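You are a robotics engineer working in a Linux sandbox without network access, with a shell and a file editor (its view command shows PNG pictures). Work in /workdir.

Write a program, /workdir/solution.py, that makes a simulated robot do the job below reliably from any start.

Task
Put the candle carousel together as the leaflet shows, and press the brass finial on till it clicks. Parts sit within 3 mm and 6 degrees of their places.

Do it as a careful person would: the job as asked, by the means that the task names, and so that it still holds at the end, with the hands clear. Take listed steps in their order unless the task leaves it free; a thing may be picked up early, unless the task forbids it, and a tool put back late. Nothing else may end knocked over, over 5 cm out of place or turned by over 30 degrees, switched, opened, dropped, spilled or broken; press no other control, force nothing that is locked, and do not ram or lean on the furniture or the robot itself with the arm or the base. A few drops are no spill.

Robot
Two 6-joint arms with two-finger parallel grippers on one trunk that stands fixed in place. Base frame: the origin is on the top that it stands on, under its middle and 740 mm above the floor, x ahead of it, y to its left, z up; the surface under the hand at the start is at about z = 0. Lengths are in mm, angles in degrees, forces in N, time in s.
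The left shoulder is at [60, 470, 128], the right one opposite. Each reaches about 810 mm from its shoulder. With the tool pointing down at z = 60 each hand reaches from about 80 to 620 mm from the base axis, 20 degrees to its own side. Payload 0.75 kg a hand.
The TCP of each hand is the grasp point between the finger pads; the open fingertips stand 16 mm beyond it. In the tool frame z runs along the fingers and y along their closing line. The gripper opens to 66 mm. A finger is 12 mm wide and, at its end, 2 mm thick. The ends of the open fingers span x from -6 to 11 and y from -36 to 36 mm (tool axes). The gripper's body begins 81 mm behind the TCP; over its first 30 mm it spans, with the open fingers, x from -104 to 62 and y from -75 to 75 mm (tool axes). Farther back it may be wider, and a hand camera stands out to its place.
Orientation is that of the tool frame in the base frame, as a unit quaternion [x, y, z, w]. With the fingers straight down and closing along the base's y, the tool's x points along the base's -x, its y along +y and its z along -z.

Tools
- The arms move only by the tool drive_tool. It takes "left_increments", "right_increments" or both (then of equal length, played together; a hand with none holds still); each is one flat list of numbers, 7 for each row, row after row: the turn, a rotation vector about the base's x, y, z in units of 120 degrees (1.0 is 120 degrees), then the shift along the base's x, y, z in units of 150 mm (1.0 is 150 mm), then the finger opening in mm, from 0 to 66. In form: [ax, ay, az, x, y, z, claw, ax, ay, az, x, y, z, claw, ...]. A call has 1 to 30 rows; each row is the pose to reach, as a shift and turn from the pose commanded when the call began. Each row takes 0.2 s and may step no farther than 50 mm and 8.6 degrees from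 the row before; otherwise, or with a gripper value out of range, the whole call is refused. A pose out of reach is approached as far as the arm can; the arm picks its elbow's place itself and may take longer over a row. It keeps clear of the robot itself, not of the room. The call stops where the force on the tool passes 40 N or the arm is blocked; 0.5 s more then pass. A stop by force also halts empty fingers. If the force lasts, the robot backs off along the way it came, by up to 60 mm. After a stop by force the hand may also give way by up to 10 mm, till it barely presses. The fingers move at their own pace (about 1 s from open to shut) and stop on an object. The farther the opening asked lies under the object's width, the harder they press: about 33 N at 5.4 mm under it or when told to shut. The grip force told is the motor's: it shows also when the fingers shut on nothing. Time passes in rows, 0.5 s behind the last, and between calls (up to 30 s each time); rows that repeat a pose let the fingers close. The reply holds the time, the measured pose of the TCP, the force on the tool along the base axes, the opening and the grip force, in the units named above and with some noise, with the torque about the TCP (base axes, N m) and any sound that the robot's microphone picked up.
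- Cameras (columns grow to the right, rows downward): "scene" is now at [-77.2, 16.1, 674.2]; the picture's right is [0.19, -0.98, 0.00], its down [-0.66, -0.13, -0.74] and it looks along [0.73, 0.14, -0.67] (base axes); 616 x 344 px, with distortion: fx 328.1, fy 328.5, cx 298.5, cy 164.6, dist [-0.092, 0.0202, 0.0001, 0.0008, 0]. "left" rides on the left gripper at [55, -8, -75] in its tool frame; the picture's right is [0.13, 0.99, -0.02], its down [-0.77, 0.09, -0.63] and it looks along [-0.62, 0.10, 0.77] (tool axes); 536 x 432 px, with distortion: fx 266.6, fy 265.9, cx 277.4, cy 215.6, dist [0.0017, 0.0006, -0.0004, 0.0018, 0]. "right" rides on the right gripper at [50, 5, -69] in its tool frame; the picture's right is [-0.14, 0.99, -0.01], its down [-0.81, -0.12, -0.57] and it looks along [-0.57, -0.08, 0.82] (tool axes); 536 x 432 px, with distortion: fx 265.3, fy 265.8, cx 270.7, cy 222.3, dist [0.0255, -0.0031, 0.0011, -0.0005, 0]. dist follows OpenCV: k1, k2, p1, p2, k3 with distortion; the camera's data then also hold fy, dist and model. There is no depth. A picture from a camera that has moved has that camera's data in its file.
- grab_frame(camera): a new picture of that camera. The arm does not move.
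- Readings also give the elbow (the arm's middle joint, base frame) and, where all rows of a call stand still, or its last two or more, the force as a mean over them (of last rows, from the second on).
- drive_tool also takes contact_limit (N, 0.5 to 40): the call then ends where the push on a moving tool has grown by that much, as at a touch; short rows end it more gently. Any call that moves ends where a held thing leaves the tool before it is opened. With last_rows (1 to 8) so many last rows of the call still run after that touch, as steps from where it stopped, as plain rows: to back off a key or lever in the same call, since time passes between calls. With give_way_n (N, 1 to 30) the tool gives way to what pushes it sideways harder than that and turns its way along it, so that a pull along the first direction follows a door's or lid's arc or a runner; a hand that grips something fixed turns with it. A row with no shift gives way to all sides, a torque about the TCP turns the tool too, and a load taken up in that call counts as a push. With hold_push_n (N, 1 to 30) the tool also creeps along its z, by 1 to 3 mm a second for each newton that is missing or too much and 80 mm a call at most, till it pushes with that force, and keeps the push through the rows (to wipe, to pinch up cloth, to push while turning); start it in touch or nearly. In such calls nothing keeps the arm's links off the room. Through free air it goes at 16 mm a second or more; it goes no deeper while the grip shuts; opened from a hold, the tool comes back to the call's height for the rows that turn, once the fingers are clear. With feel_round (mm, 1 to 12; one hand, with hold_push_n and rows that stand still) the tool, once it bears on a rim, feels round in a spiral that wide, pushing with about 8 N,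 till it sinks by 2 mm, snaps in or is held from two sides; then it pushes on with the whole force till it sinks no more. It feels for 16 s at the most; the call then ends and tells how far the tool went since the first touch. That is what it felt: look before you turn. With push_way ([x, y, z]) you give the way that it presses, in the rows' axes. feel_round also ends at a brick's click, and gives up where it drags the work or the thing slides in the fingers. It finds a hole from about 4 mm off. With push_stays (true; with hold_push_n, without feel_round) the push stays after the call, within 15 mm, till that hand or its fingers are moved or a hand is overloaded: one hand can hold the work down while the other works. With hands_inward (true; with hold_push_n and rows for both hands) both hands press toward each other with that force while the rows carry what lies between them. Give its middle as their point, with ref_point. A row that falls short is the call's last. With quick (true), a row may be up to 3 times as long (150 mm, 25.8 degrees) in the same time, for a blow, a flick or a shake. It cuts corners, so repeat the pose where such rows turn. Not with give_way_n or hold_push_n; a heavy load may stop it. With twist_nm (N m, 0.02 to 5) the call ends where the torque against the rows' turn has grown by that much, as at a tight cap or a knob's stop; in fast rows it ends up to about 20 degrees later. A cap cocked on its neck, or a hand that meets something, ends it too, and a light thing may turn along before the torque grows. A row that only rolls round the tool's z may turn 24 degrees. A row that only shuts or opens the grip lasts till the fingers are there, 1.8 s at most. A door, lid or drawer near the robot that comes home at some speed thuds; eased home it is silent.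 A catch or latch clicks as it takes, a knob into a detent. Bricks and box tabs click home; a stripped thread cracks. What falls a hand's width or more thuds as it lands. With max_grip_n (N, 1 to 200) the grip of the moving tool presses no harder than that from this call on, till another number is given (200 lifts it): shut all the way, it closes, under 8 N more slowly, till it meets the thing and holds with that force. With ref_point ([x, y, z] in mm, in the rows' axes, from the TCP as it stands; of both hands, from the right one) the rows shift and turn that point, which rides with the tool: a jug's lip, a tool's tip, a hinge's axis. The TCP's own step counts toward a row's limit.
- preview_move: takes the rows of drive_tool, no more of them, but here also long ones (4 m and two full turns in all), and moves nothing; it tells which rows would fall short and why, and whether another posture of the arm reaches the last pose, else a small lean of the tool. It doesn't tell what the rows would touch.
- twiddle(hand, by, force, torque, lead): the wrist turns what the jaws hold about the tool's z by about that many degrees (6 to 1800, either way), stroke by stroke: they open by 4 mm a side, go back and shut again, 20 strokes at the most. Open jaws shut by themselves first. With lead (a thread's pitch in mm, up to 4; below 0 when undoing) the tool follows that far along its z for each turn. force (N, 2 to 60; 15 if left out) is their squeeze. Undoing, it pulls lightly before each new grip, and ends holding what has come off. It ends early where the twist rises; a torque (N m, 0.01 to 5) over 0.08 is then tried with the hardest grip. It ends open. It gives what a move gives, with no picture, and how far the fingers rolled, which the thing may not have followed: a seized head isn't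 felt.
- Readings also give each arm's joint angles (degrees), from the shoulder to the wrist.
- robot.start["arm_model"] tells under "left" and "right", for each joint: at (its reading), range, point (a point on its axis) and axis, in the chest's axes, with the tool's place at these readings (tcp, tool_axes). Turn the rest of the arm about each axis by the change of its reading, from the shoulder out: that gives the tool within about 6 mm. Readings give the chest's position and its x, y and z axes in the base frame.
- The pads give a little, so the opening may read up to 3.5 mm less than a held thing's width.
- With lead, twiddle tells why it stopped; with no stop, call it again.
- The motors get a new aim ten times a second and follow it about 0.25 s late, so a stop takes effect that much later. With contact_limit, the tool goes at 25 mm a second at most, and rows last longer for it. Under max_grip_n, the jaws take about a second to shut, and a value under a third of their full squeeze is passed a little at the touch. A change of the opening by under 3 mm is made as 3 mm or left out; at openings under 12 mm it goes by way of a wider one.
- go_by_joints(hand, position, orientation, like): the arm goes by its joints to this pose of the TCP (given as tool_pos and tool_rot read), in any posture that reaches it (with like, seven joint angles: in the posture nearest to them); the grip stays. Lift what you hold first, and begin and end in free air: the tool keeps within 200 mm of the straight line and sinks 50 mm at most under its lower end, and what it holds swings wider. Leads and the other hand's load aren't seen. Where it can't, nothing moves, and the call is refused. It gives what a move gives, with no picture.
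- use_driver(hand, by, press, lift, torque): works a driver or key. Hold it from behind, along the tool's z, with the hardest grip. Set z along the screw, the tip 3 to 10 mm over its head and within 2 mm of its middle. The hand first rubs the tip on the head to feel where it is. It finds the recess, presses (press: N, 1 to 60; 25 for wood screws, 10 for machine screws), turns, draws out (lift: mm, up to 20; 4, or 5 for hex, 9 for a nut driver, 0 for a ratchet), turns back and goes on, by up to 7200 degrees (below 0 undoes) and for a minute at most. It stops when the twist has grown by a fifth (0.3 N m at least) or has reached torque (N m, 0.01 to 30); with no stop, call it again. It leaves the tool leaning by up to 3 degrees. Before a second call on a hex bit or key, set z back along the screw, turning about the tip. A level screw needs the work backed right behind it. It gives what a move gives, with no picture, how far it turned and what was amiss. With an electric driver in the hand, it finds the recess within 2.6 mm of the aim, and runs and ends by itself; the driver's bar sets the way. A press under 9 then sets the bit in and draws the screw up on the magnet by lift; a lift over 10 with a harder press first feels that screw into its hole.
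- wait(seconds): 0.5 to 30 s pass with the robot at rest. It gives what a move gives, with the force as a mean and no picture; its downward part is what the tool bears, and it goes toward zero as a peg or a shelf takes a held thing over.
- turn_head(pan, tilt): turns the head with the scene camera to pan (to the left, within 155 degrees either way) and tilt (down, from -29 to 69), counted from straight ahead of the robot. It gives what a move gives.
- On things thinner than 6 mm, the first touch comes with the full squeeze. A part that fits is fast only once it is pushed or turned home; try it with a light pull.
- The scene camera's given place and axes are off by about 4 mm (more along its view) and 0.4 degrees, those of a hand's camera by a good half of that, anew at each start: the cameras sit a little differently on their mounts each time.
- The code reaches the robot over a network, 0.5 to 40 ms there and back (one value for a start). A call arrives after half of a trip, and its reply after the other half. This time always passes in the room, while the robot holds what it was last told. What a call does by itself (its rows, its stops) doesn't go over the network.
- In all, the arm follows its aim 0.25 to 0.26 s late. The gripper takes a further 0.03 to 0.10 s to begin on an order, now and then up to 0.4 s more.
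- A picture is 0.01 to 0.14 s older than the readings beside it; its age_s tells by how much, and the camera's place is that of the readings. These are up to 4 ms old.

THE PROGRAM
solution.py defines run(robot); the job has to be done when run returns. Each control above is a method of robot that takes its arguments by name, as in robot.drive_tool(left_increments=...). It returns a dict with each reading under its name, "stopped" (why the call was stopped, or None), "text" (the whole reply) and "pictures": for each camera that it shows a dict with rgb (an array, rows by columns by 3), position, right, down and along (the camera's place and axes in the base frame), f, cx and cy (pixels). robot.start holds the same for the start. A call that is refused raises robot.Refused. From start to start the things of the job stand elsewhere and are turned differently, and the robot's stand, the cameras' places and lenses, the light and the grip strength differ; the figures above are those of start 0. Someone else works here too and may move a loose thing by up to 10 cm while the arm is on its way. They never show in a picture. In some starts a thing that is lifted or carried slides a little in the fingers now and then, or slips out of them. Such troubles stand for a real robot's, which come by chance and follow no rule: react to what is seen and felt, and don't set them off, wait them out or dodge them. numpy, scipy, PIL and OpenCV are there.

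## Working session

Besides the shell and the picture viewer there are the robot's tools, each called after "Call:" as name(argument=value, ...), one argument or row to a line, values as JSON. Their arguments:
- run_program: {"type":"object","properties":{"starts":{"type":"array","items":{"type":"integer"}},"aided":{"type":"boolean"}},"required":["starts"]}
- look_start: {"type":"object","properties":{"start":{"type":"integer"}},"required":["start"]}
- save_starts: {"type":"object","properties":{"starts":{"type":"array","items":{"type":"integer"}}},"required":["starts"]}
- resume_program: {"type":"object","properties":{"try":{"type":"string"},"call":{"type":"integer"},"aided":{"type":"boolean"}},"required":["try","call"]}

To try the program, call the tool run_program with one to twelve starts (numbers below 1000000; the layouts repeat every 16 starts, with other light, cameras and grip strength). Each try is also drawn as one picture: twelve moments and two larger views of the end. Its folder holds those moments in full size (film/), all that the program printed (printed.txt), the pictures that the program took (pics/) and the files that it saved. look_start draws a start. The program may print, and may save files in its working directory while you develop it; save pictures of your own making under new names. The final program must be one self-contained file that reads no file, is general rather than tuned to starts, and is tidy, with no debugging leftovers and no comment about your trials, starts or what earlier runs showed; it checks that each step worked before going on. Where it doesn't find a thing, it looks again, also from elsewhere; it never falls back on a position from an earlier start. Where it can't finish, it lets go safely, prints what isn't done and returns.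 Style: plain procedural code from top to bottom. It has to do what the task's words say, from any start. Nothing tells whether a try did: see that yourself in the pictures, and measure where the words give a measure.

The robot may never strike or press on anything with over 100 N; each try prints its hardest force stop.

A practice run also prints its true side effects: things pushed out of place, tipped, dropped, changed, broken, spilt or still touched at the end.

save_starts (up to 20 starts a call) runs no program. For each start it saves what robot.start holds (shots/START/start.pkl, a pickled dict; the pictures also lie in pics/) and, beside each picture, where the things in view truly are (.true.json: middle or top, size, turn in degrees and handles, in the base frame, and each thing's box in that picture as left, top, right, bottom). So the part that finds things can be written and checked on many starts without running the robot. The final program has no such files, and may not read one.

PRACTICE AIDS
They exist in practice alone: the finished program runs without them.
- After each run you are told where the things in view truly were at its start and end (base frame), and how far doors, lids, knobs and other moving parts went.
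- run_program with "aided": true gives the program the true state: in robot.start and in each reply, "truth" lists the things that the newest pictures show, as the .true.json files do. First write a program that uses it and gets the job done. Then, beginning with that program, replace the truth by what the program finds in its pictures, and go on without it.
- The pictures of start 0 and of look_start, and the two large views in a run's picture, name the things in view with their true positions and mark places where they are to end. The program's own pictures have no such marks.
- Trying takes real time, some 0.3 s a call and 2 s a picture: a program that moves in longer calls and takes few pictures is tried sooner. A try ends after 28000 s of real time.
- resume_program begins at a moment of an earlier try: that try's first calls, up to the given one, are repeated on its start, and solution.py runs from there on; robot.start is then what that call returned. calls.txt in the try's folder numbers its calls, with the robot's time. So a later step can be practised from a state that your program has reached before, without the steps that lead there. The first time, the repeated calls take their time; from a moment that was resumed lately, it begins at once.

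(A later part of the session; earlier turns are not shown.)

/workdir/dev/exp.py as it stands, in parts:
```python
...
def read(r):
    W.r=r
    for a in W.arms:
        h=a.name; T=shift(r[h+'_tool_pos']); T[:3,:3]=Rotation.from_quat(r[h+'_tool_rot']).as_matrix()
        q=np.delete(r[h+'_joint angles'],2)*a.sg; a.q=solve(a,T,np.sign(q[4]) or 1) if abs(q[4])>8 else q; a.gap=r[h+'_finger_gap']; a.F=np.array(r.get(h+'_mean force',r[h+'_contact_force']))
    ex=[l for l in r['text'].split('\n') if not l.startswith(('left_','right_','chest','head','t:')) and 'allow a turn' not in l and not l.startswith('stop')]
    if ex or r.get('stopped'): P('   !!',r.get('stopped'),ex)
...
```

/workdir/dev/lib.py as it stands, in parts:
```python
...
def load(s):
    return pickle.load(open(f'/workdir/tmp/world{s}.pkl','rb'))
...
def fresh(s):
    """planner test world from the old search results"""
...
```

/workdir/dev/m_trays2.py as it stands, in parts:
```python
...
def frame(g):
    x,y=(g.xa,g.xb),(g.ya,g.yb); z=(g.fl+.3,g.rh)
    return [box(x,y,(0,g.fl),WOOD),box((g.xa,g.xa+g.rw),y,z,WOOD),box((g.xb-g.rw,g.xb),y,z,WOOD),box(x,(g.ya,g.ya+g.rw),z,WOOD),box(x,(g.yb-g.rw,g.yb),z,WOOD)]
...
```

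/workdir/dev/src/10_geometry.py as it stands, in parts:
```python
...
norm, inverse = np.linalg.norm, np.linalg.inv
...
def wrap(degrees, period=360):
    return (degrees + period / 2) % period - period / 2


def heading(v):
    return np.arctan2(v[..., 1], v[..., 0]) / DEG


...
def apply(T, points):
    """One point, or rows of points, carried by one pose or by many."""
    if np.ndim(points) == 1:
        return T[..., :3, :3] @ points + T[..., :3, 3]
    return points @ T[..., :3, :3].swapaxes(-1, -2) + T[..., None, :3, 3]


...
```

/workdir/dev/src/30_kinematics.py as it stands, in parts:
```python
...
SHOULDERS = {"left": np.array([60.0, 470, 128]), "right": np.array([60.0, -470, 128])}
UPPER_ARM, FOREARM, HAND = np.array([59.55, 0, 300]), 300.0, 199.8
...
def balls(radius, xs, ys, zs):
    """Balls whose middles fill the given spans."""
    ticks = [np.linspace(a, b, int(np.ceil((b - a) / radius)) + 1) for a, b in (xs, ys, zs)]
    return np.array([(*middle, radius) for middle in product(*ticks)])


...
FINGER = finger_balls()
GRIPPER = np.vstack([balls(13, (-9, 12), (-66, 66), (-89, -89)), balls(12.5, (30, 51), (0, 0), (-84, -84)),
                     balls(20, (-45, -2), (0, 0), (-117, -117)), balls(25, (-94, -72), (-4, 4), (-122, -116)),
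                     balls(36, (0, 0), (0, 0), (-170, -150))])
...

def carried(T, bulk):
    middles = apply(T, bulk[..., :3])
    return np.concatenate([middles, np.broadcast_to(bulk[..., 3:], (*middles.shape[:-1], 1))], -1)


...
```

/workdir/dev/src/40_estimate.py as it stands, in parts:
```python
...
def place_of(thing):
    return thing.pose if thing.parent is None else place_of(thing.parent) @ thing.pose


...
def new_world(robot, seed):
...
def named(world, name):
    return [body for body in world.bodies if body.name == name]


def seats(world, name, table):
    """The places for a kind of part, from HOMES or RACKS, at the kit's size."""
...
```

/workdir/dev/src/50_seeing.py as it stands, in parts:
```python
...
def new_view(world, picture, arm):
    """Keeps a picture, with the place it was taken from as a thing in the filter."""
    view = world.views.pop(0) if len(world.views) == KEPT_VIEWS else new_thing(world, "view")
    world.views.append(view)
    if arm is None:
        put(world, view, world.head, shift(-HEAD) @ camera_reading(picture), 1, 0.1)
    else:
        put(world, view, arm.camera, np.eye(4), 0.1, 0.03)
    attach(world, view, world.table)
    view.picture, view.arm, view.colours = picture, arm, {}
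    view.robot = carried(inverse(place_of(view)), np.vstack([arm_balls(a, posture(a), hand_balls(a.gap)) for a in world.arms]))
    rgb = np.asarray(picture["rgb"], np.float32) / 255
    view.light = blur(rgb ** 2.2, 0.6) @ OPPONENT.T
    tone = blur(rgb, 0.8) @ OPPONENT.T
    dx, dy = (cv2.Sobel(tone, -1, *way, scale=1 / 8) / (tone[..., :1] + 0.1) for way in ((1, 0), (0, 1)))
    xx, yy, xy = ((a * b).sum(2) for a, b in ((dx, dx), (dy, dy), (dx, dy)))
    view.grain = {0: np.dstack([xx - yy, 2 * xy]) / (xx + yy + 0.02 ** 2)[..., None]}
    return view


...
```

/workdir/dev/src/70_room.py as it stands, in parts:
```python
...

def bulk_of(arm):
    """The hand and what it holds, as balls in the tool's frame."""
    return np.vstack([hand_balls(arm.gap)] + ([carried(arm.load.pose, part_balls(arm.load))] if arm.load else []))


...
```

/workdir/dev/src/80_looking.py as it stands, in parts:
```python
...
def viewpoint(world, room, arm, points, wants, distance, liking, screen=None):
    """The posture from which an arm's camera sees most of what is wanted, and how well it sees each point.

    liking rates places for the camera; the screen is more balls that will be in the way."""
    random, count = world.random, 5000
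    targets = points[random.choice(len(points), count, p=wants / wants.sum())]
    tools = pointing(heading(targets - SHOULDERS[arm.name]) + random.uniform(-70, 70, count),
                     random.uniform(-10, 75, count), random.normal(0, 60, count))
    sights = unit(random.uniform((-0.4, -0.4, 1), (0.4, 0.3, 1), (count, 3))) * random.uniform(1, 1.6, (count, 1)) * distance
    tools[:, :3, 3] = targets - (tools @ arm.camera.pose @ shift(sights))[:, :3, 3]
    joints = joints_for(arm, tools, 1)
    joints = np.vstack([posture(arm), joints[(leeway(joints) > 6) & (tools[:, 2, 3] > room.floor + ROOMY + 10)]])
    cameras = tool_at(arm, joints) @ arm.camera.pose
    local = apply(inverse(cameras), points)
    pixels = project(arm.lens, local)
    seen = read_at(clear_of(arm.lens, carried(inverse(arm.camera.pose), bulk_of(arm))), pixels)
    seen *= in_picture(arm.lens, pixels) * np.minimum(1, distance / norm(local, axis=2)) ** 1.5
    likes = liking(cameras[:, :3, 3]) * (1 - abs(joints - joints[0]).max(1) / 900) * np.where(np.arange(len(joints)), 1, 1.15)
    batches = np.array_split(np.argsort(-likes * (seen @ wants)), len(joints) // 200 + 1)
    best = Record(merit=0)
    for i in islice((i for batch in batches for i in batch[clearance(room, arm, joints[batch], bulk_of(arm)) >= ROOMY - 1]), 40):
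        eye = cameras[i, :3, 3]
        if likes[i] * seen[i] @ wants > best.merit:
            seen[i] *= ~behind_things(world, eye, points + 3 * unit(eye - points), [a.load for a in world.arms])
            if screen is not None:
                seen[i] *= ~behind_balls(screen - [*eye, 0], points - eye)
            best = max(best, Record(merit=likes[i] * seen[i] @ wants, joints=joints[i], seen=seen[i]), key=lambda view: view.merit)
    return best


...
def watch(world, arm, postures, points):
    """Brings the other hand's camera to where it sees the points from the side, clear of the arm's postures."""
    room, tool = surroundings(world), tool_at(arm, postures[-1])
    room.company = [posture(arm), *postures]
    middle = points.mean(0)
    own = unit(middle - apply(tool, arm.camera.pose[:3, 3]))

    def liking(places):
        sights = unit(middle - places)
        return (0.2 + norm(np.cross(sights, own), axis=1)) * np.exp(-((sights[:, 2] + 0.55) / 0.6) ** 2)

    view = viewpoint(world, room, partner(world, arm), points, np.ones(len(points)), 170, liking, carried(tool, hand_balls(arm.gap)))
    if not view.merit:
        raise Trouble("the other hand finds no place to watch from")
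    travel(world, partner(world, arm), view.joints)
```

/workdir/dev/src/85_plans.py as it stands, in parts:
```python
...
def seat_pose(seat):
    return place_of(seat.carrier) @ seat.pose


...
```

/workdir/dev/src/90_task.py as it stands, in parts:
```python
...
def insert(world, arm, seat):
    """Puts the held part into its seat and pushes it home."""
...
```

```bash
cd /workdir && cat dev/head.py dev/lib.py dev/st.py dev/rl.py; echo ------; cat tmp/t_plan.py; echo -----; cat tmp/t_dry.py; ls . runs* | head -60
```

```text
# ---- dev aids
import pickle,time,sys
np.set_printoptions(precision=2,suppress=True,linewidth=250)
DEV=Record(log=None,calls=0,pics=0,t=0,snaps=0,motion=[],replies=None,t0=time.time(),steps=0)
def note(*a):
    if DEV.log is None: DEV.log=open('log.txt','w')
    if a[0]=='motion': DEV.motion.append(a[1:]); return
    print(f'#{DEV.calls}',*[f'{x:.2f}' if isinstance(x,(float,np.floating)) else x for x in a],file=DEV.log,flush=True)
def watched(robot):
    DEV.replies=open('replies.pkl','wb')
    def wrap_(name):
        def call(**kw):
            DEV.calls+=1
            try: r=getattr(robot,name)(**kw)
            except robot.Refused as e: pickle.dump((name,kw,str(e)),DEV.replies); raise
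            DEV.t=r.get('t',DEV.t)
            ex=[l for l in r.get('text','').split('\n') if l and not l.startswith(('left_','right_','chest','head','t:')) and 'allow a turn' not in l]
            if ex and name!='grab_frame': note('  text',ex)
            slim=dict(r); slim['pictures']={k:{a:b for a,b in p.items() if a!='rgb'} for k,p in r.get('pictures',{}).items()}; name=='grab_frame' or slim.pop('truth',None)
            pickle.dump((name,kw,slim),DEV.replies); DEV.replies.flush(); return r
        return call
    return Record(start=robot.start,Refused=robot.Refused,**{n:wrap_(n) for n in('drive_tool','go_by_joints','grab_frame','wait','turn_head')})
def snapshot(world,tag,views,part=None):
    ims=[]
    for view in views:
        im=np.ascontiguousarray(view.picture['rgb'][...,::-1]); H,W=im.shape[:2]; mid=np.array([W/2,H/2]); k=.75; size=(400,320)
        if part is not None:
            Q=apply(inverse(place_of(view)),(middle_of(part)+place_of(part)[:3,3])/2); mid=project(view,Q); k=min(4,320/(2*(part.shape.radius*.8+20)*view.picture['f']/max(Q[2],30))); size=(320,320)
        if view.arm is not None: k=-k
        A=np.array([[k,0,size[0]/2-k*mid[0]],[0,k,size[1]/2-k*mid[1]]]); im=cv2.warpAffine(im,A,size,flags=cv2.INTER_CUBIC)
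        for t in [b for b in world.bodies if b.known and b.name!='leaflet' and (part is None or norm(middle_of(b)-middle_of(part))<b.shape.radius+part.shape.radius+10)]:
            for p in project(view,apply(inverse(place_of(view))@place_of(t),t.shape.point[showing(world,view,t,200)])):
                cv2.circle(im,tuple(((A@np.r_[p,1])*16).round().astype(int).tolist()),8,(0,255,0) if t is part or part is None and t.name not in FURNITURE else (255,120,0),-1,cv2.LINE_AA,4)
        cv2.putText(im,f'{DEV.calls} {tag}',(3,14),0,.5,(0,255,255),1); ims.append(im)
    if len(ims)>4: ims+=[ims[0]*0]*(-len(ims)%4); im=np.vstack([np.hstack(ims[i:i+4]) for i in range(0,len(ims),4)])
    else: im=np.hstack(ims)
    with open('snaps.pkl','ab') as f: pickle.dump((DEV.calls,tag,part and part.name,cv2.imencode('.jpg',im,[1,88])[1].tobytes()),f)
def checkpoint(world):
    DEV.steps+=1
    note('=== step',DEV.steps,'t',DEV.t,'real',round(time.time()-DEV.t0),'cpu',round(time.process_time()),'size',world.size*100,'seated',sum(bool(p.seat) for p in world.parts),'unknown',[b.name for b in world.bodies if not b.known])
    pickle.dump(DEV.motion,open('motion.pkl','wb'))
    if DEV.steps>LIMIT: raise Trouble('limit')
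LIMIT=999
# dev: load the program's sources + helpers
import sys,glob,pickle,json,time,os,copy
os.environ.setdefault('OMP_NUM_THREADS','1'); os.environ.setdefault('OPENBLAS_NUM_THREADS','1')
sys.path.insert(0,'/workdir/dev')
for f in sorted(glob.glob('/workdir/dev/src/*.py')): exec(compile(open(f).read(),f,'exec'))
from mont import mont
np.set_printoptions(precision=2,suppress=True,linewidth=170); cv2.setNumThreads(1)
SC=np.array([0.9702, 1.0955, 1.0056, 1.0739, 1.0433, 1.0585, 1.0462, 1.0195, 0.9737, 1.0246, 0.9927, 1.0282, 1.0179, 0.9927, 1.023, 0.9702])*.9535
def survey_log(s): return pickle.load(open(glob.glob(f'/workdir/runs/00[78]_start{s}/log.pkl')[0],'rb'))
TN={'carousel base':'base','spindle turntable':'spindle','toadstool':'toadstool','little fir tree':'tree','turned pillar':'pillar','little candle':'candle','top cross':'cross','vane hub':'hub','carousel vane':'vane'}
def truth(s):
    out=[]
    for f in glob.glob(f'/workdir/shots/{s}/pics/*.true.json')+glob.glob(f'/workdir/shots/{s+16}/pics/*.true.json'):
        for t in json.load(open(f))['things']:
            t['name']=TN.get(t['name'],t['name'])
            if not any(o['name']==t['name'] and norm(np.array(o['centre'])-t['centre'])<3 for o in out): out.append(t)
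    return out
def draw(world,view,things=None,k=1.0,crop=None,size=300,dots=True):
    im=np.ascontiguousarray(view.picture['rgb'][...,::-1]); H,W=im.shape[:2]; mid=np.array([W/2,H/2]); out=(int(W*k),int(H*k))
    if crop is not None:
        Q=apply(inverse(place_of(view)),np.array(crop[0],float)); mid=project(view,Q); k=size/(2*crop[1]*view.picture['f']/max(Q[2],30)); out=(size,size)
    if view.arm is not None: k=-k
    A=np.array([[k,0,out[0]/2-k*mid[0]],[0,k,out[1]/2-k*mid[1]]]); im=cv2.warpAffine(im,A,out,flags=cv2.INTER_CUBIC)
    im=np.clip(im*(235/max(np.percentile(im,99),60)),0,255).astype(np.uint8)
    for t in (things or [b for b in world.bodies if b.known]) if dots else ():
        uv=project(view,apply(inverse(place_of(view))@place_of(t),t.shape.point[showing(world,view,t)]))
        for p in uv: cv2.circle(im,tuple(((A@np.r_[p,1])*16).round().astype(int).tolist()),10,(255,0,0) if t.name[-4:] in('tray','flet') else (0,255,0),-1,cv2.LINE_AA,4)
    return im
def out(ims,cols,name='a',**kw): cv2.imwrite(f'/workdir/tmp/{name}.png',mont(ims,cols,**kw))
NOTES=[]
def note(*a): NOTES.append(a)
def fmt(a): return ' '.join(f'{x:.2f}' if isinstance(x,(float,np.floating)) else str(x) for x in a)
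def replay(s,parts=True):
    d=survey_log(s); w=new_world(Record(start=d['start']))
    for i in (0,8,9,15,16,3,4,5,6,7,11,12,13,14):
        e=d['log'][i]; take_readings(w,e[3]); arm={'left':w.arms[0],'right':w.arms[1]}.get(e[1]); v=new_view(w,e[2],arm)
        if i==0:
            for n in FURNITURE: find(w,n,[v],.25)
            find_table_edges(w,v)
        else:
            for t in [arm.fingers]+w.bodies[:3]:
                f=fit(w,t,[v]); note('fit',i,t.name,f.quality,f.count)
                if f.quality>.42 and f.count>60: adopt(w,f)
    if parts:
        find_parts(w,w.views,(.55,.5,.45,.42))
    return w
COL={GREEN:(60,160,60),ORANGE:(0,140,255),RED:(50,50,200),WALNUT:(50,60,90),WHITE:(235,235,235),BRASS:(30,170,200),WOOD:(120,170,210),GREY:(128,128,128)}
def load(s):
    return pickle.load(open(f'/workdir/tmp/world{s}.pkl','rb'))
def ortho(w,az=0,el=90,mid=(480,0,0),k=.6,size=(700,330),bulk=None,only=None):
    im=np.full((size[1],size[0],3),(200,170,150),np.uint8); R=(turn(Z,az)@turn(Y,el))[:3,:3]  # x=view dir
    P=[];C=[];Rr=[]
    for b in w.bodies:
        if b.known and (only is None or b.name in only):
            p=apply(place_of(b),b.shape.skin); c=np.array([COL[i] for i in b.shape.paint])*(0.75 if 'tray' in b.name else 1)*(0.8+0.2*np.sin(p[:,2:]/6)); P.append(p);C.append(c);Rr.append(np.full(len(p),6 if b.name=='leaflet' else 2.4 if 'tray' in b.name else 1.3))
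    if bulk is not None: P.append(bulk[:,:3]);C.append(np.full((len(bulk),3),60)+np.random.default_rng(0).integers(0,50,(len(bulk),1)));Rr.append(bulk[:,3])
    P=(np.vstack(P)-mid)@R;C=np.vstack(C);Rr=np.hstack(Rr)
    for i in np.argsort(-P[:,0]): cv2.circle(im,(int((size[0]/2-k*P[i,1])*16),int((size[1]/2-k*P[i,2])*16)),int(Rr[i]*k*16),C[i].tolist(),-1,cv2.LINE_AA,4)
    return im
def fresh(s):
    """planner test world from the old search results"""
    o=load(s); w=new_world(o.robot); correct(w,np.r_[o.size-1,np.zeros(6*SLOTS)]); w.table.pose=o.table.pose; w.table_edges=o.table_edges
    for b,c in zip(w.bodies,o.bodies):
        b.pose,b.known=c.pose,c.known
        if b.name=='vane' and b.pose[2,2]<0: b.pose=b.pose@shift(Z*5.7)@turn(X,180)@shift(-Z*5.7)
    if s in(2,12): w.bodies[1].pose=w.bodies[1].pose@shift(X*65*w.size)
    for b in w.parts:
        if b.name in('pillar','candle') and b.pose[2,2]<.9: b.known=False
    for b in w.parts:
        if not b.known:
            b.pose=inverse(w.table.pose)@seat_pose(free_seats(w,b.name,RACKS)[0]) if b.name in RACKS else shift([560,520,9])@turn(Z,170)@turn(Y,87); b.known=True
    for a in w.arms: a.reading=np.array([0,-35,128,0,72,0.]); a.pose=frames(a,posture(a))[-1]
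    return w
# st.py RUN : one line per delivery
import sys,re,glob
for d in sorted(glob.glob(f'/workdir/runs/{sys.argv[1]}')):
    print('--',d.split('/')[-1]); cur=''
    for l in open(d+'/log.txt'):
        w=l.split(); 
        if len(w)<2: continue
        v=[[float(x) for x in m.replace(',',' ').split()] for m in re.findall(r'\[([-\d\. ,e]+)\]',l)]
        if w[1] in('PICK','TURN','TROUBLE') or w[1]=='PLACE' and '>' in cur:
            if cur: print(cur)
            cur=''
        if w[1]=='PICK': cur=f'{w[0]} {w[2]} {w[3][0]} t{float(w[w.index("tilt")+1]):.0f}'
        if w[1] in('TURN','TROUBLE'): cur=l.strip()[:70]
        if w[1]=='PLACE': cur+=f' >{w[3]}({v[0][0]:.0f},{v[0][1]:.0f})'
        if w[1]=='line_up' and '>' in cur: cur+=f' L{w[2]}'
        if w[1]=='enter': cur+=f' e{v[1][2]:.1f}'
        if w[1]=='entered': cur+=f' E{v[0][2]:.1f}'
        if w[1]=='sunk': cur+=f' s{v[0][2]:.1f}'
        if w[1]=='PLACED': cur+=' OK' if w[3]=='True' else ' no'
    print(cur)
import pickle,glob
def replies(run):
    f=open(glob.glob(f'/workdir/runs/{run}')[0]+'/replies.pkl','rb'); R=[None]
    while True:
        try: R.append(pickle.load(f))
        except EOFError: return R
def picfiles(run):
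    """call number -> picture file"""
    import json,os
    d=glob.glob(f'/workdir/runs/{run}')[0]; R=replies(run); out={}
    fs=[(f[:-5]+'.png',json.load(open(f))['position']) for f in sorted(glob.glob(d+'/pics/*.json')) if 'true' not in f]
    for i,e in enumerate(R):
        if e and e[0]=='grab_frame':
            (c,p),=e[2]['pictures'].items()
            m=[f for f in fs if c in f[0].split('/')[-1] and list(f[1])==list(p['position'])]
            if m: out[i]=m[0][0]; fs.remove(m[0])
    return out
------
import sys; sys.path.insert(0,'dev')
from lib import *
from multiprocessing import Pool
def job(s):
    w=fresh(s); o=f'{s}:'; t0=time.time()
    for name,n in STEPS:
        o+=f' |{name[:3]}'
        for it in range(n+5):
            if all(p.seat for p in named(w,name)): break
            if name=='vane' and any(p.seat for p in named(w,name)):
                hub=named(w,'hub')[0]; want=heading(SHOULDERS['left']-middle_of(hub)); d=[wrap(want-heading(seat_pose(x)[:3,0])) for x in free_seats(w,'vane',HOMES)]; hub.pose=hub.pose@turn(Z,min(d,key=abs))
            try:
                p=plan_pick(w,name); a=p.arm; part=p.part; a.reading=p.joints; a.pose=frames(a,p.joints)[-1]; a.load=part; a.gap=width_of(w,name); part.parent=a.hand; part.pose=inverse(p.grip); part.seat=None
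                o+=f' {a.name[0]}{angle(p.grip[:3,2],-Z):.0f}'+('f' if p.grip[2,0]>0.01 else '')+(f"[{c:.0f}]" if (c:=p.cost+(remoteness(name,seat_pose(p.seat)) if p.seat else 0))>6 else "")
                q=plan_place(w,a); part.parent=q.carrier; part.pose=q.pose
                if q.carrier.name==HOMES[name][0]: part.seat=q
                else: o+='>'+q.carrier.name[:2]
                c=q.cost
                if c>3: o+=f'({c:.0f})'
                a.load=None
            except Trouble as e:
                o+=f' !!{e}'
                for a in w.arms:
                    if a.load: a.load.known=False; a.load=None
                break
    return o+f' {time.time()-t0:.0f}s'
for r in Pool(2).imap(job,[int(a) for a in sys.argv[1:]] or [s for s in range(16) if s!=5]): print(r,flush=True)
-----
# dry run against a fake robot (no real pictures) to catch plain bugs
import sys,os,pickle; os.chdir('/workdir/tmp'); exec(open('/workdir/solution.py').read())
d=pickle.load(open('/workdir/runs/008_start0/log.pkl','rb')); st=dict(d['start']); pics=dict(st['pictures'],scene=d['log'][0][2])
def rep(**k): return dict(st,pictures={},stopped=None,text='')
def setp(h,T,like):
    a=Record(name=h); sg=np.array((-1,1,1,-1,1,-1) if h=='left' else (1,)*6); q=solve(a,T,1 if like[5]>0 else -1); AIM[h]=T
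    q=q+DROOP*3; T=frames(a,q)[-1]
    st[h+'_tool_pos']=T[:3,3]; st[h+'_tool_rot']=Rotation.from_matrix(T[:3,:3]).as_quat(); st[h+'_joint angles']=np.insert(q*sg,2,0)
AIM={h:tool_reading(st,h) for h in SHOULDERS}
def go(hand,position,orientation,like): setp(hand,twist([*position,*Rotation.from_quat(orientation).as_rotvec()]),like); return rep()
def drv(**k):
    for h in SHOULDERS:
        if h+'_increments' in k:
            r=np.array(k[h+'_increments'][-7:]); T=twist([0,0,0,*r[:3]*120*DEG])@AIM[h]; T[:3,3]=AIM[h][:3,3]+r[3:6]*150; setp(h,T,st[h+'_joint angles']); st[h+'_finger_gap']=r[6] or 30
    return rep()
R=Record(start=st,Refused=KeyError,wait=rep,turn_head=rep,go_by_joints=go,drive_tool=drv,grab_frame=lambda camera:dict(pictures={camera:pics[camera]}))
o=pickle.load(open('/workdir/tmp/world0.pkl','rb'))
def track(w,t,v,least=0): return True
def still_there(*a): return True
def find(w,name,v,l):
    for b,c in zip(w.bodies,o.bodies):
        if b.name==name and not b.known: b.pose,b.known=c.pose,True
    return True
def height_over(s,p): return -1
def settle(w,part):
    if part.parent is w.table: return False
    s=min(free_seats(w,part.name,HOMES),key=lambda s:norm(seat_pose(s)[:3,3]-place_of(part)[:3,3])); part.seat=s; put(w,part,s.carrier,s.pose); return True
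LIMIT=60
run(R)
.:
dev
pics
runs
shots
solution.py
start0
tmp

runs:
002_start1
003_start0
004_start0
005_start0
007_start1
007_start2
007_start3
007_start4
007_start5
007_start6
007_start7
007_start8
008_start0
008_start10
008_start11
008_start12
008_start13
008_start14
008_start15
008_start9
009_start0
009_start14
009_start15
010_start0
010_start14
011_start0
012_start0
013_start0
014_start0
015_start0
016_start0
016_start15
017_start0
017_start1
017_start15
017_start3
017_start5
017_start9
018_start5
```

```bash
cd /workdir && python3 dev/st.py '017_start[019]' | cut -c1-170; cat dev/src/20_shapes.py | sed -n 1,122p | grep -n "^def \|^[A-Z]" 
```

```text
-- 017_start0
#86 spindle r t36 >base(448,34) L5 e-0.9 e-3.8 E-4.0 s-0.1 OK
#122 toadstool l t18 >spindle(469,53) L13 e-6.7 E-6.8 s-1.2 OK
#166 tree l t24 >spindle(427,14) L0 e-1.2 e-5.8 E-5.9 s-0.0 OK
#201 pillar r t42 >base(501,65)
#218 TROUBLE the right arm refused a move: it found no way there; noth >base(501,65) L13 e-5.5 E-5.4 s-0.2 OK
#266 pillar r t36 >base(416,86) L11 e-1.0 e-1.0 L13 e-2.4 e-5.3 E-5.3 s0.2 OK
#329 pillar r t36 >base(480,-20) L7 e-2.7 e-5.2 E-5.3 s-0.2 OK
#370 pillar r t30 >base(395,1) L7 e-4.9 E-4.8 s0.4 OK
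#411 candle r t54 >base(468,111) L2 e-1.5 e-5.1 E-5.1 s3.2 s-0.2 no
#449 candle r t42 >base(370,53) L12 e-3.7 E-3.8 s4.8 s3.3 s0.1 OK
#495 candle l t48 >base(468,111) L13 e-3.8 E-3.8 s0.7 OK
#540 candle r t42 >base(526,14) L5 e5.3 e3.6 L13 e4.9 e4.3 L9 e4.3 e4.0 L0 e5.0 e5.0 L4 e4.6 e4.2 L13 e3.7 e2.8
#646 TROUBLE the candle did not go into its seat >base(526,14) L13 e5.1 e5.3 L13 e4.3 e4.6 L13 e3.9 e0.7 L13 e0.7 e-0.0 L7 e-5.5 E-5.7 s5.9 s3.9 s2.5
#771 TROUBLE the candle is not where it was put
#783 candle r t42 >base(523,13) L13 e1.8 e1.2 L13 e-10.2 E-10.3 s0.1 OK
#852 TROUBLE no grip reaches the candle
#863 TROUBLE no grip reaches the candle
#874 TROUBLE no grip reaches the candle
#888 TROUBLE no grip reaches the candle
-- 017_start1
#73 spindle r t36 >base(459,32) L4 e-3.2 E-3.5 s0.6 OK
#120 toadstool l t30 >spindle(483,55) L13 e-2.7 e-4.9 E-4.6 s0.3 OK
#167 tree l t30 >spindle(436,12) L6 e-4.3 E-4.4 s0.1 OK
#204 pillar l t48 >base(515,75) L11 e-2.6 e-5.5 E-5.7 s-0.0 OK
#245 pillar r t36 >base(417,90) L8 e-3.4 E-3.6 s0.7 OK
#286 pillar r t36 >base(500,-24) L3 e-4.4 E-4.3 s0.7 OK
#319 pillar r t30 >base(402,-8) L2 e-2.8 e-5.7 E-5.7 s0.7 s0.6 OK
#355 candle r t24 >base(371,47) L3 e-0.1 e-3.8 E-3.9 s3.4 s0.9 s1.0 OK
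#395 candle l t24 >base(474,122) L10 e-2.6 e-2.8 L5 e-2.6 e-3.9 E-3.8 s0.8 s0.5 OK
#452 candle r t24 >base(370,47) L13 e-0.6 e-1.0 L13 e-2.7 e-3.3 E-3.4 s2.7 s2.7 s0.9 OK
#520 candle r t18 >base(445,-57) L13 e-2.1 e-3.6 E-3.6 s3.3 s3.1 s1.5 OK
#569 candle l t30 >base(370,47) L13 e-2.5 e-4.0 E-3.8 s3.8 s3.4 s1.1 OK
#617 candle l t30 >base(548,19) L3 e-5.0 E-5.0 s0.8 s0.7 no
#652 candle r t24 >base(369,48) L8 e-4.0 E-3.8 s2.0 s0.6 OK
#692 candle r t41 >table(342,150) no
#713 candle l t30 >base(548,19)
#734 TROUBLE the left arm refused a move: it found no way there; nothi
#774 TROUBLE the left arm refused a move: it found no way there; nothi
#789 TROUBLE the left arm refused a move: it found no way there; nothi
#794 TROUBLE the left arm refused a move: it found no way there; nothi
#797 TROUBLE the left arm refused a move: it found no way there; nothi
#800 TROUBLE the left arm refused a move: it found no way there; nothi
#803 TROUBLE the left arm refused a move: it found no way there; nothi
-- 017_start9
#43 spindle r t36 >base(386,96) L13 e-3.5 E-3.4 s0.2 OK
#88 toadstool l t24 >spindle(364,77) L4 e-5.6 E-5.8 s-0.2 OK
#126 tree l t24 >spindle(409,116) L6 e-2.4 e-5.9 E-6.0 s-0.5 OK
#164 pillar l t36 >base(429,146)
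#181 TROUBLE the left arm refused a move: it found no way there; nothi >base(429,145) L7 e-4.5 E-4.3 s-0.2 OK
#220 pillar r t42 >base(338,140) L12 e-4.8 E-4.7 s0.0 OK
#265 pillar r t36 >base(435,54) L7 e-3.8 E-4.0 s-0.1 OK
#303 pillar r t36 >base(343,47) L13 e-1.1 e-4.7 E-4.5 s0.5 OK
#351 candle l t42 >base(381,181)
#364 TROUBLE the other hand finds no place to watch from >base(381,181) L11 e-2.1 e-3.7 E-3.6 s0.7 OK
#406 candle l t54 >base(471,102)
#421 TROUBLE the other hand finds no place to watch from >base(470,102) L2 e-2.9 e-2.9 L1 e-3.5 E-3.0 s4.1 s0.3 OK
#462 candle r t36 >base(302,91) L11 e-0.9 e-2.8 L12 e-1.7 e-3.0 E-3.1 s4.0 s2.7 s1.5 OK
#528 candle r t18 >base(392,12) L5 e-2.3 e-2.7 L1 e-0.8 e-2.8 L2 e-2.5 e-3.2 E-3.3 s1.4 s0.7 OK
#583 cross r t30 >base(386,97)
#596 TROUBLE the base is not where it was >base(386,96) L3 e-4.7 E-4.7 L2 e-5.3 E-5.2 s0.8 s-0.7 OK
#642 hub l t6 >spindle(386,96)
#658 TROUBLE the left arm refused a move: it found no way there; nothi >spindle(386,95) L13 e-0.8 e-0.8 L7 e-6.5 E-6.5 s0.4 OK
#714 vane l t0 >hub(368,99) L5 e-4.8 E-4.5 s0.1 OK
#751 vane l t0 >hub(379,112) L8 e-3.3 E-3.1 s-0.2 OK
#788 TURN 76.16 left 6.91
#796 vane l t0 >hub(393,112) L13 e-2.8 e-4.8 E-4.8 s-4.1 OK
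#841 vane l t0 >hub(376,110) L6 e-4.2 E-4.3 s-0.6 OK
#879 TURN 125.23 left 6.91
#888 vane l t6 >hub(376,110) L3 e-6.0 E-5.4 s-0.7 OK
#920 TURN 64.77 left 6.91
#928 vane l t6 >hub(376,109) L5 e-2.1 e-2.2 L6 e-2.0 e-5.4 E-5.1 s-1.9 OK
#977 finial l t48 >spindle(385,95) L2 e-5.0 E-5.0 s2.1 s1.9 s1.8 s0.4 s-7.2 OK
3:OUTLINE, CREASE, INNER, HOLE = range(4)
4:GREEN, ORANGE, RED, WALNUT, WHITE, BRASS, WOOD, GREY = range(8)  # the most telling colour first
5:COMPASS = unit([d for d in product((-1, 0, 1), repeat=3) if any(d)])
8:def edge_rows(point, along, first, second, outward, kind, colour):
14:def line(a, b, first, second, outward, kind, colour):
20:def spokes(count, phase=0.0):
25:def lathe(profile, colour, at=(0, 0, 0)):
50:def loft(bottom, top, colour):
65:def prism(corners, low, high, colour, T=np.eye(4)):
69:def box(xs, ys, zs, colour, T=np.eye(4)):
73:def hole(radius, at, facing=Z):
78:def square_hole(half, T):
83:def surface(corners, normals, offsets, pitch):
94:def shape(*pieces, pitch=3.0):
118:def outside(form, points):
```

```bash
cd /workdir && python3 - <<'E'
import re
p='dev/src/30_kinematics.py'; s=open(p).read()
old=s[s.index("LINKS = "):s.index("def carried")]
new='''LINKS = ((1, np.array([(*(UPPER_ARM * share + Y * y), 27) for share in np.linspace(0.3, 1, 8) for y in (-31, 0, 31)])),
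         (2, np.vstack([[(0, side * np.interp(z, (45, 200), (33, 5)), z, 28) for z in range(30, 200, 30) for side in (-1, 1)],
                        balls(32, (18, 18), (0, 0), (30, 180)), balls(38, (0, 0), (0, 0), (200, 300))])))


def visible_hand(gap):
    """The gripper with its fingers and its cameras, in the tool's frame."""
    finger = FINGER + [0, gap / 2, 0, 0]
    return np.vstack([finger, finger * [1, -1, 1, 1], GRIPPER])


def hand_balls(gap):
    """The same with the cleft between the fingers' roots filled, as things jam there."""
    return np.vstack([visible_hand(gap), balls(12, (-11, 16), (-gap / 2, gap / 2), (-64, -50))])


'''
s=s.replace(old,new); open(p,'w').write(s)
p='dev/src/50_seeing.py'; s=open(p).read(); s=s.replace("hand_balls(a.gap)","visible_hand(a.gap)"); open(p,'w').write(s)
p='dev/src/70_room.py'; s=open(p).read()
s=s.replace('''def bulk_of(arm):
    """The hand and what it holds, as balls in the tool's frame."""
    return np.vstack([hand_balls(arm.gap)] +''','''def bulk_of(arm, hand=hand_balls):
    """The hand and what it holds, as balls in the tool's frame."""
    return np.vstack([hand(arm.gap)] +'''); open(p,'w').write(s)
p='dev/src/80_looking.py'; s=open(p).read()
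s=s.replace("carried(inverse(arm.camera.pose), bulk_of(arm))","carried(inverse(arm.camera.pose), bulk_of(arm, visible_hand))").replace("carried(tool, hand_balls(arm.gap))","carried(tool, visible_hand(arm.gap))"); open(p,'w').write(s)
p='dev/lib.py'; s=open(p).read()
s=s[:s.index("def replay")]+s[s.index("COL="):]
s=s.replace("o=load(s); w=new_world(o.robot);","o=load(s); st=o.robot.start; w=new_world(Record(wait=lambda **k:st,grab_frame=lambda camera:st),0); w.robot=None;")
open(p,'w').write(s)
E
cat > tmp/t1.py <<'E'
import sys; sys.path.insert(0,'dev')
from lib import *
for s in range(16):
    try: w=fresh(s)
    except Exception as e: print(s,e); continue
    b=place_of(w.bodies[0]); L=place_of(w.bodies[3]); rk=[seat_pose(x)[:3,3] for x in seats(w,'vane',RACKS)]
    lv=[v for v in named(w,'vane') if min(norm(place_of(v)[:3,3]-r) for r in rk)>8]
    f=place_of(named(w,'finial')[0]); h=place_of(named(w,'hub')[0])
    print(s,'base',b[:2,3].round(),round(wrap(heading(b[:3,0]),90)),'leaf',L[:2,3].round(),round(heading(L[:3,0])),'loose',[(place_of(v)[:3,3].round().tolist(),round(heading(place_of(v)[:3,0])),round(norm(apply(place_of(v),X*28)[:2]-SHOULDERS['left'][:2]))) for v in lv],'fin',f[:3,3].round(),'hub',h[:2,3].round())
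E
python3 tmp/t1.py; timeout 550 python3 tmp/t_plan.py 0 1 15 4 | cut -c1-400
```

```text
0 base [451.  35.] -14 leaf [296.  22.] -2 loose [([668.0, 134.0, 10.0], -136, 687)] fin [533. 443.   7.] hub [640. 468.]
1 base [460.  32.] -9 leaf [291.  27.] -9 loose [([643.0, 231.0, 18.0], -15, 658), ([517.0, 188.0, 18.0], -177, 514)] fin [606. 400.   8.] hub [421. 505.]
2 base [465. -64.] 0 leaf [323. -34.] 0 loose [([666.0, 244.0, 18.0], -174, 622)] fin [605. 381.   0.] hub [664. 412.]
3 base [440. -64.] -15 leaf [270. -50.] -8 loose [([382.0, 139.0, 15.0], -32, 489)] fin [560. 520.   1.] hub [508. 402.]
4 base [ 470. -102.] -14 leaf [292. -81.] -11 loose [([464.0, 45.0, 24.0], 19, 598), ([648.0, 42.0, 12.0], -65, 752)] fin [616. 342.   7.] hub [528. 366.]
5 base [423. -91.] -5 leaf [274. -74.] 0 loose [] fin [392. 344.   9.] hub [573. 363.]
6 base [467. -38.] 1 leaf [301. -38.] 8 loose [([614.0, 123.0, 5.0], -97, 666)] fin [560. 520.   1.] hub [531. 431.]
7 base [483.  90.] -5 leaf [270.  85.] 1 loose [([438.0, 389.0, 23.0], -176, 360), ([519.0, 254.0, 21.0], 6, 531)] fin [560. 520.   4.] hub [433. 563.]
8 base [466. -79.] -14 leaf [287. -56.] -7 loose [([619.0, 234.0, 19.0], 161, 579), ([603.0, 54.0, -7.0], 15, 701)] fin [608. 304.   8.] hub [620. 385.]
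9 base [383. 100.] 4 leaf [251.  69.] 7 loose [] fin [367. 539.   5.] hub [259. 528.]
10 base [529. -99.] -7 leaf [334. -80.] 2 loose [([691.0, 68.0, 11.0], -93, 762), ([476.0, 68.0, 11.0], 11, 595)] fin [675. 315.  18.] hub [680. 400.]
11 base [449.  35.] -4 leaf [293.  68.] 0 loose [([524.0, 219.0, 19.0], -168, 506), ([629.0, 77.0, 5.0], 81, 681)] fin [653. 457.  13.] hub [477. 501.]
12 base [440.  20.] 9 leaf [306.   5.] 5 loose [([478.0, 159.0, 3.0], 166, 495), ([601.0, 159.0, 7.0], 1, 648), ([460.0, 323.0, 19.0], -117, 424)] fin [355.   5.   3.] hub [504. 510.]
13 base [469. -38.] 9 leaf [322.   1.] 0 loose [([710.0, 103.0, 8.0], 179, 722), ([414.0, 176.0, 16.0], -15, 486)] fin [594. 351.   2.] hub [509. 453.]
14 base [431.  13.] 6 leaf [299.   5.] 7 loose [([645.0, 189.0, 8.0], -97, 658)] fin [474. 359.  12.] hub [316. 462.]
15 base [463.   0.] 16 leaf [289.   9.] -2 loose [] fin [590. 385.  10.] hub [509. 472.]
0: |spi r36 |toa l24 |tre l30 |pil r42 r66 r42 r36 |can r30 l18 r30 r18 r66[7](5) |cro r24 |hub l18 |van l12 l12 l12 l12 l12 !!no grip reaches the vane |fin l54 37s
1: |spi r36 |toa l30 |tre l30 |pil l48 r42 r42 r42 |can r24 l18 r24 r18 r1[40] !!there is no place for the candle |cro r24 |hub l24 |van l12 l12 l18 l24 l18 l30[41]>ta(4) l12 |fin l48 52s
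15: |spi r36 |toa l36 |tre l42 |pil l54 r42 r42 r42 |can r18 r18 l24 r18 l48[12] l48[12] l48[12] l48[12] l48[12] |cro r18 |hub l30 |van l18 l18 l18 l18 l18 l18 |fin l54 37s
4: |spi r36 |toa l54 |tre l1[40] !!there is no place for the tree |pil r36 r42 r42 r42 |can r18 r12 r18 r18 |cro r6 |hub l48 |van l42 l36 l36 l36 l24[40]>va l36 l77[55]>ta(6) l36 |fin l54 46s
```

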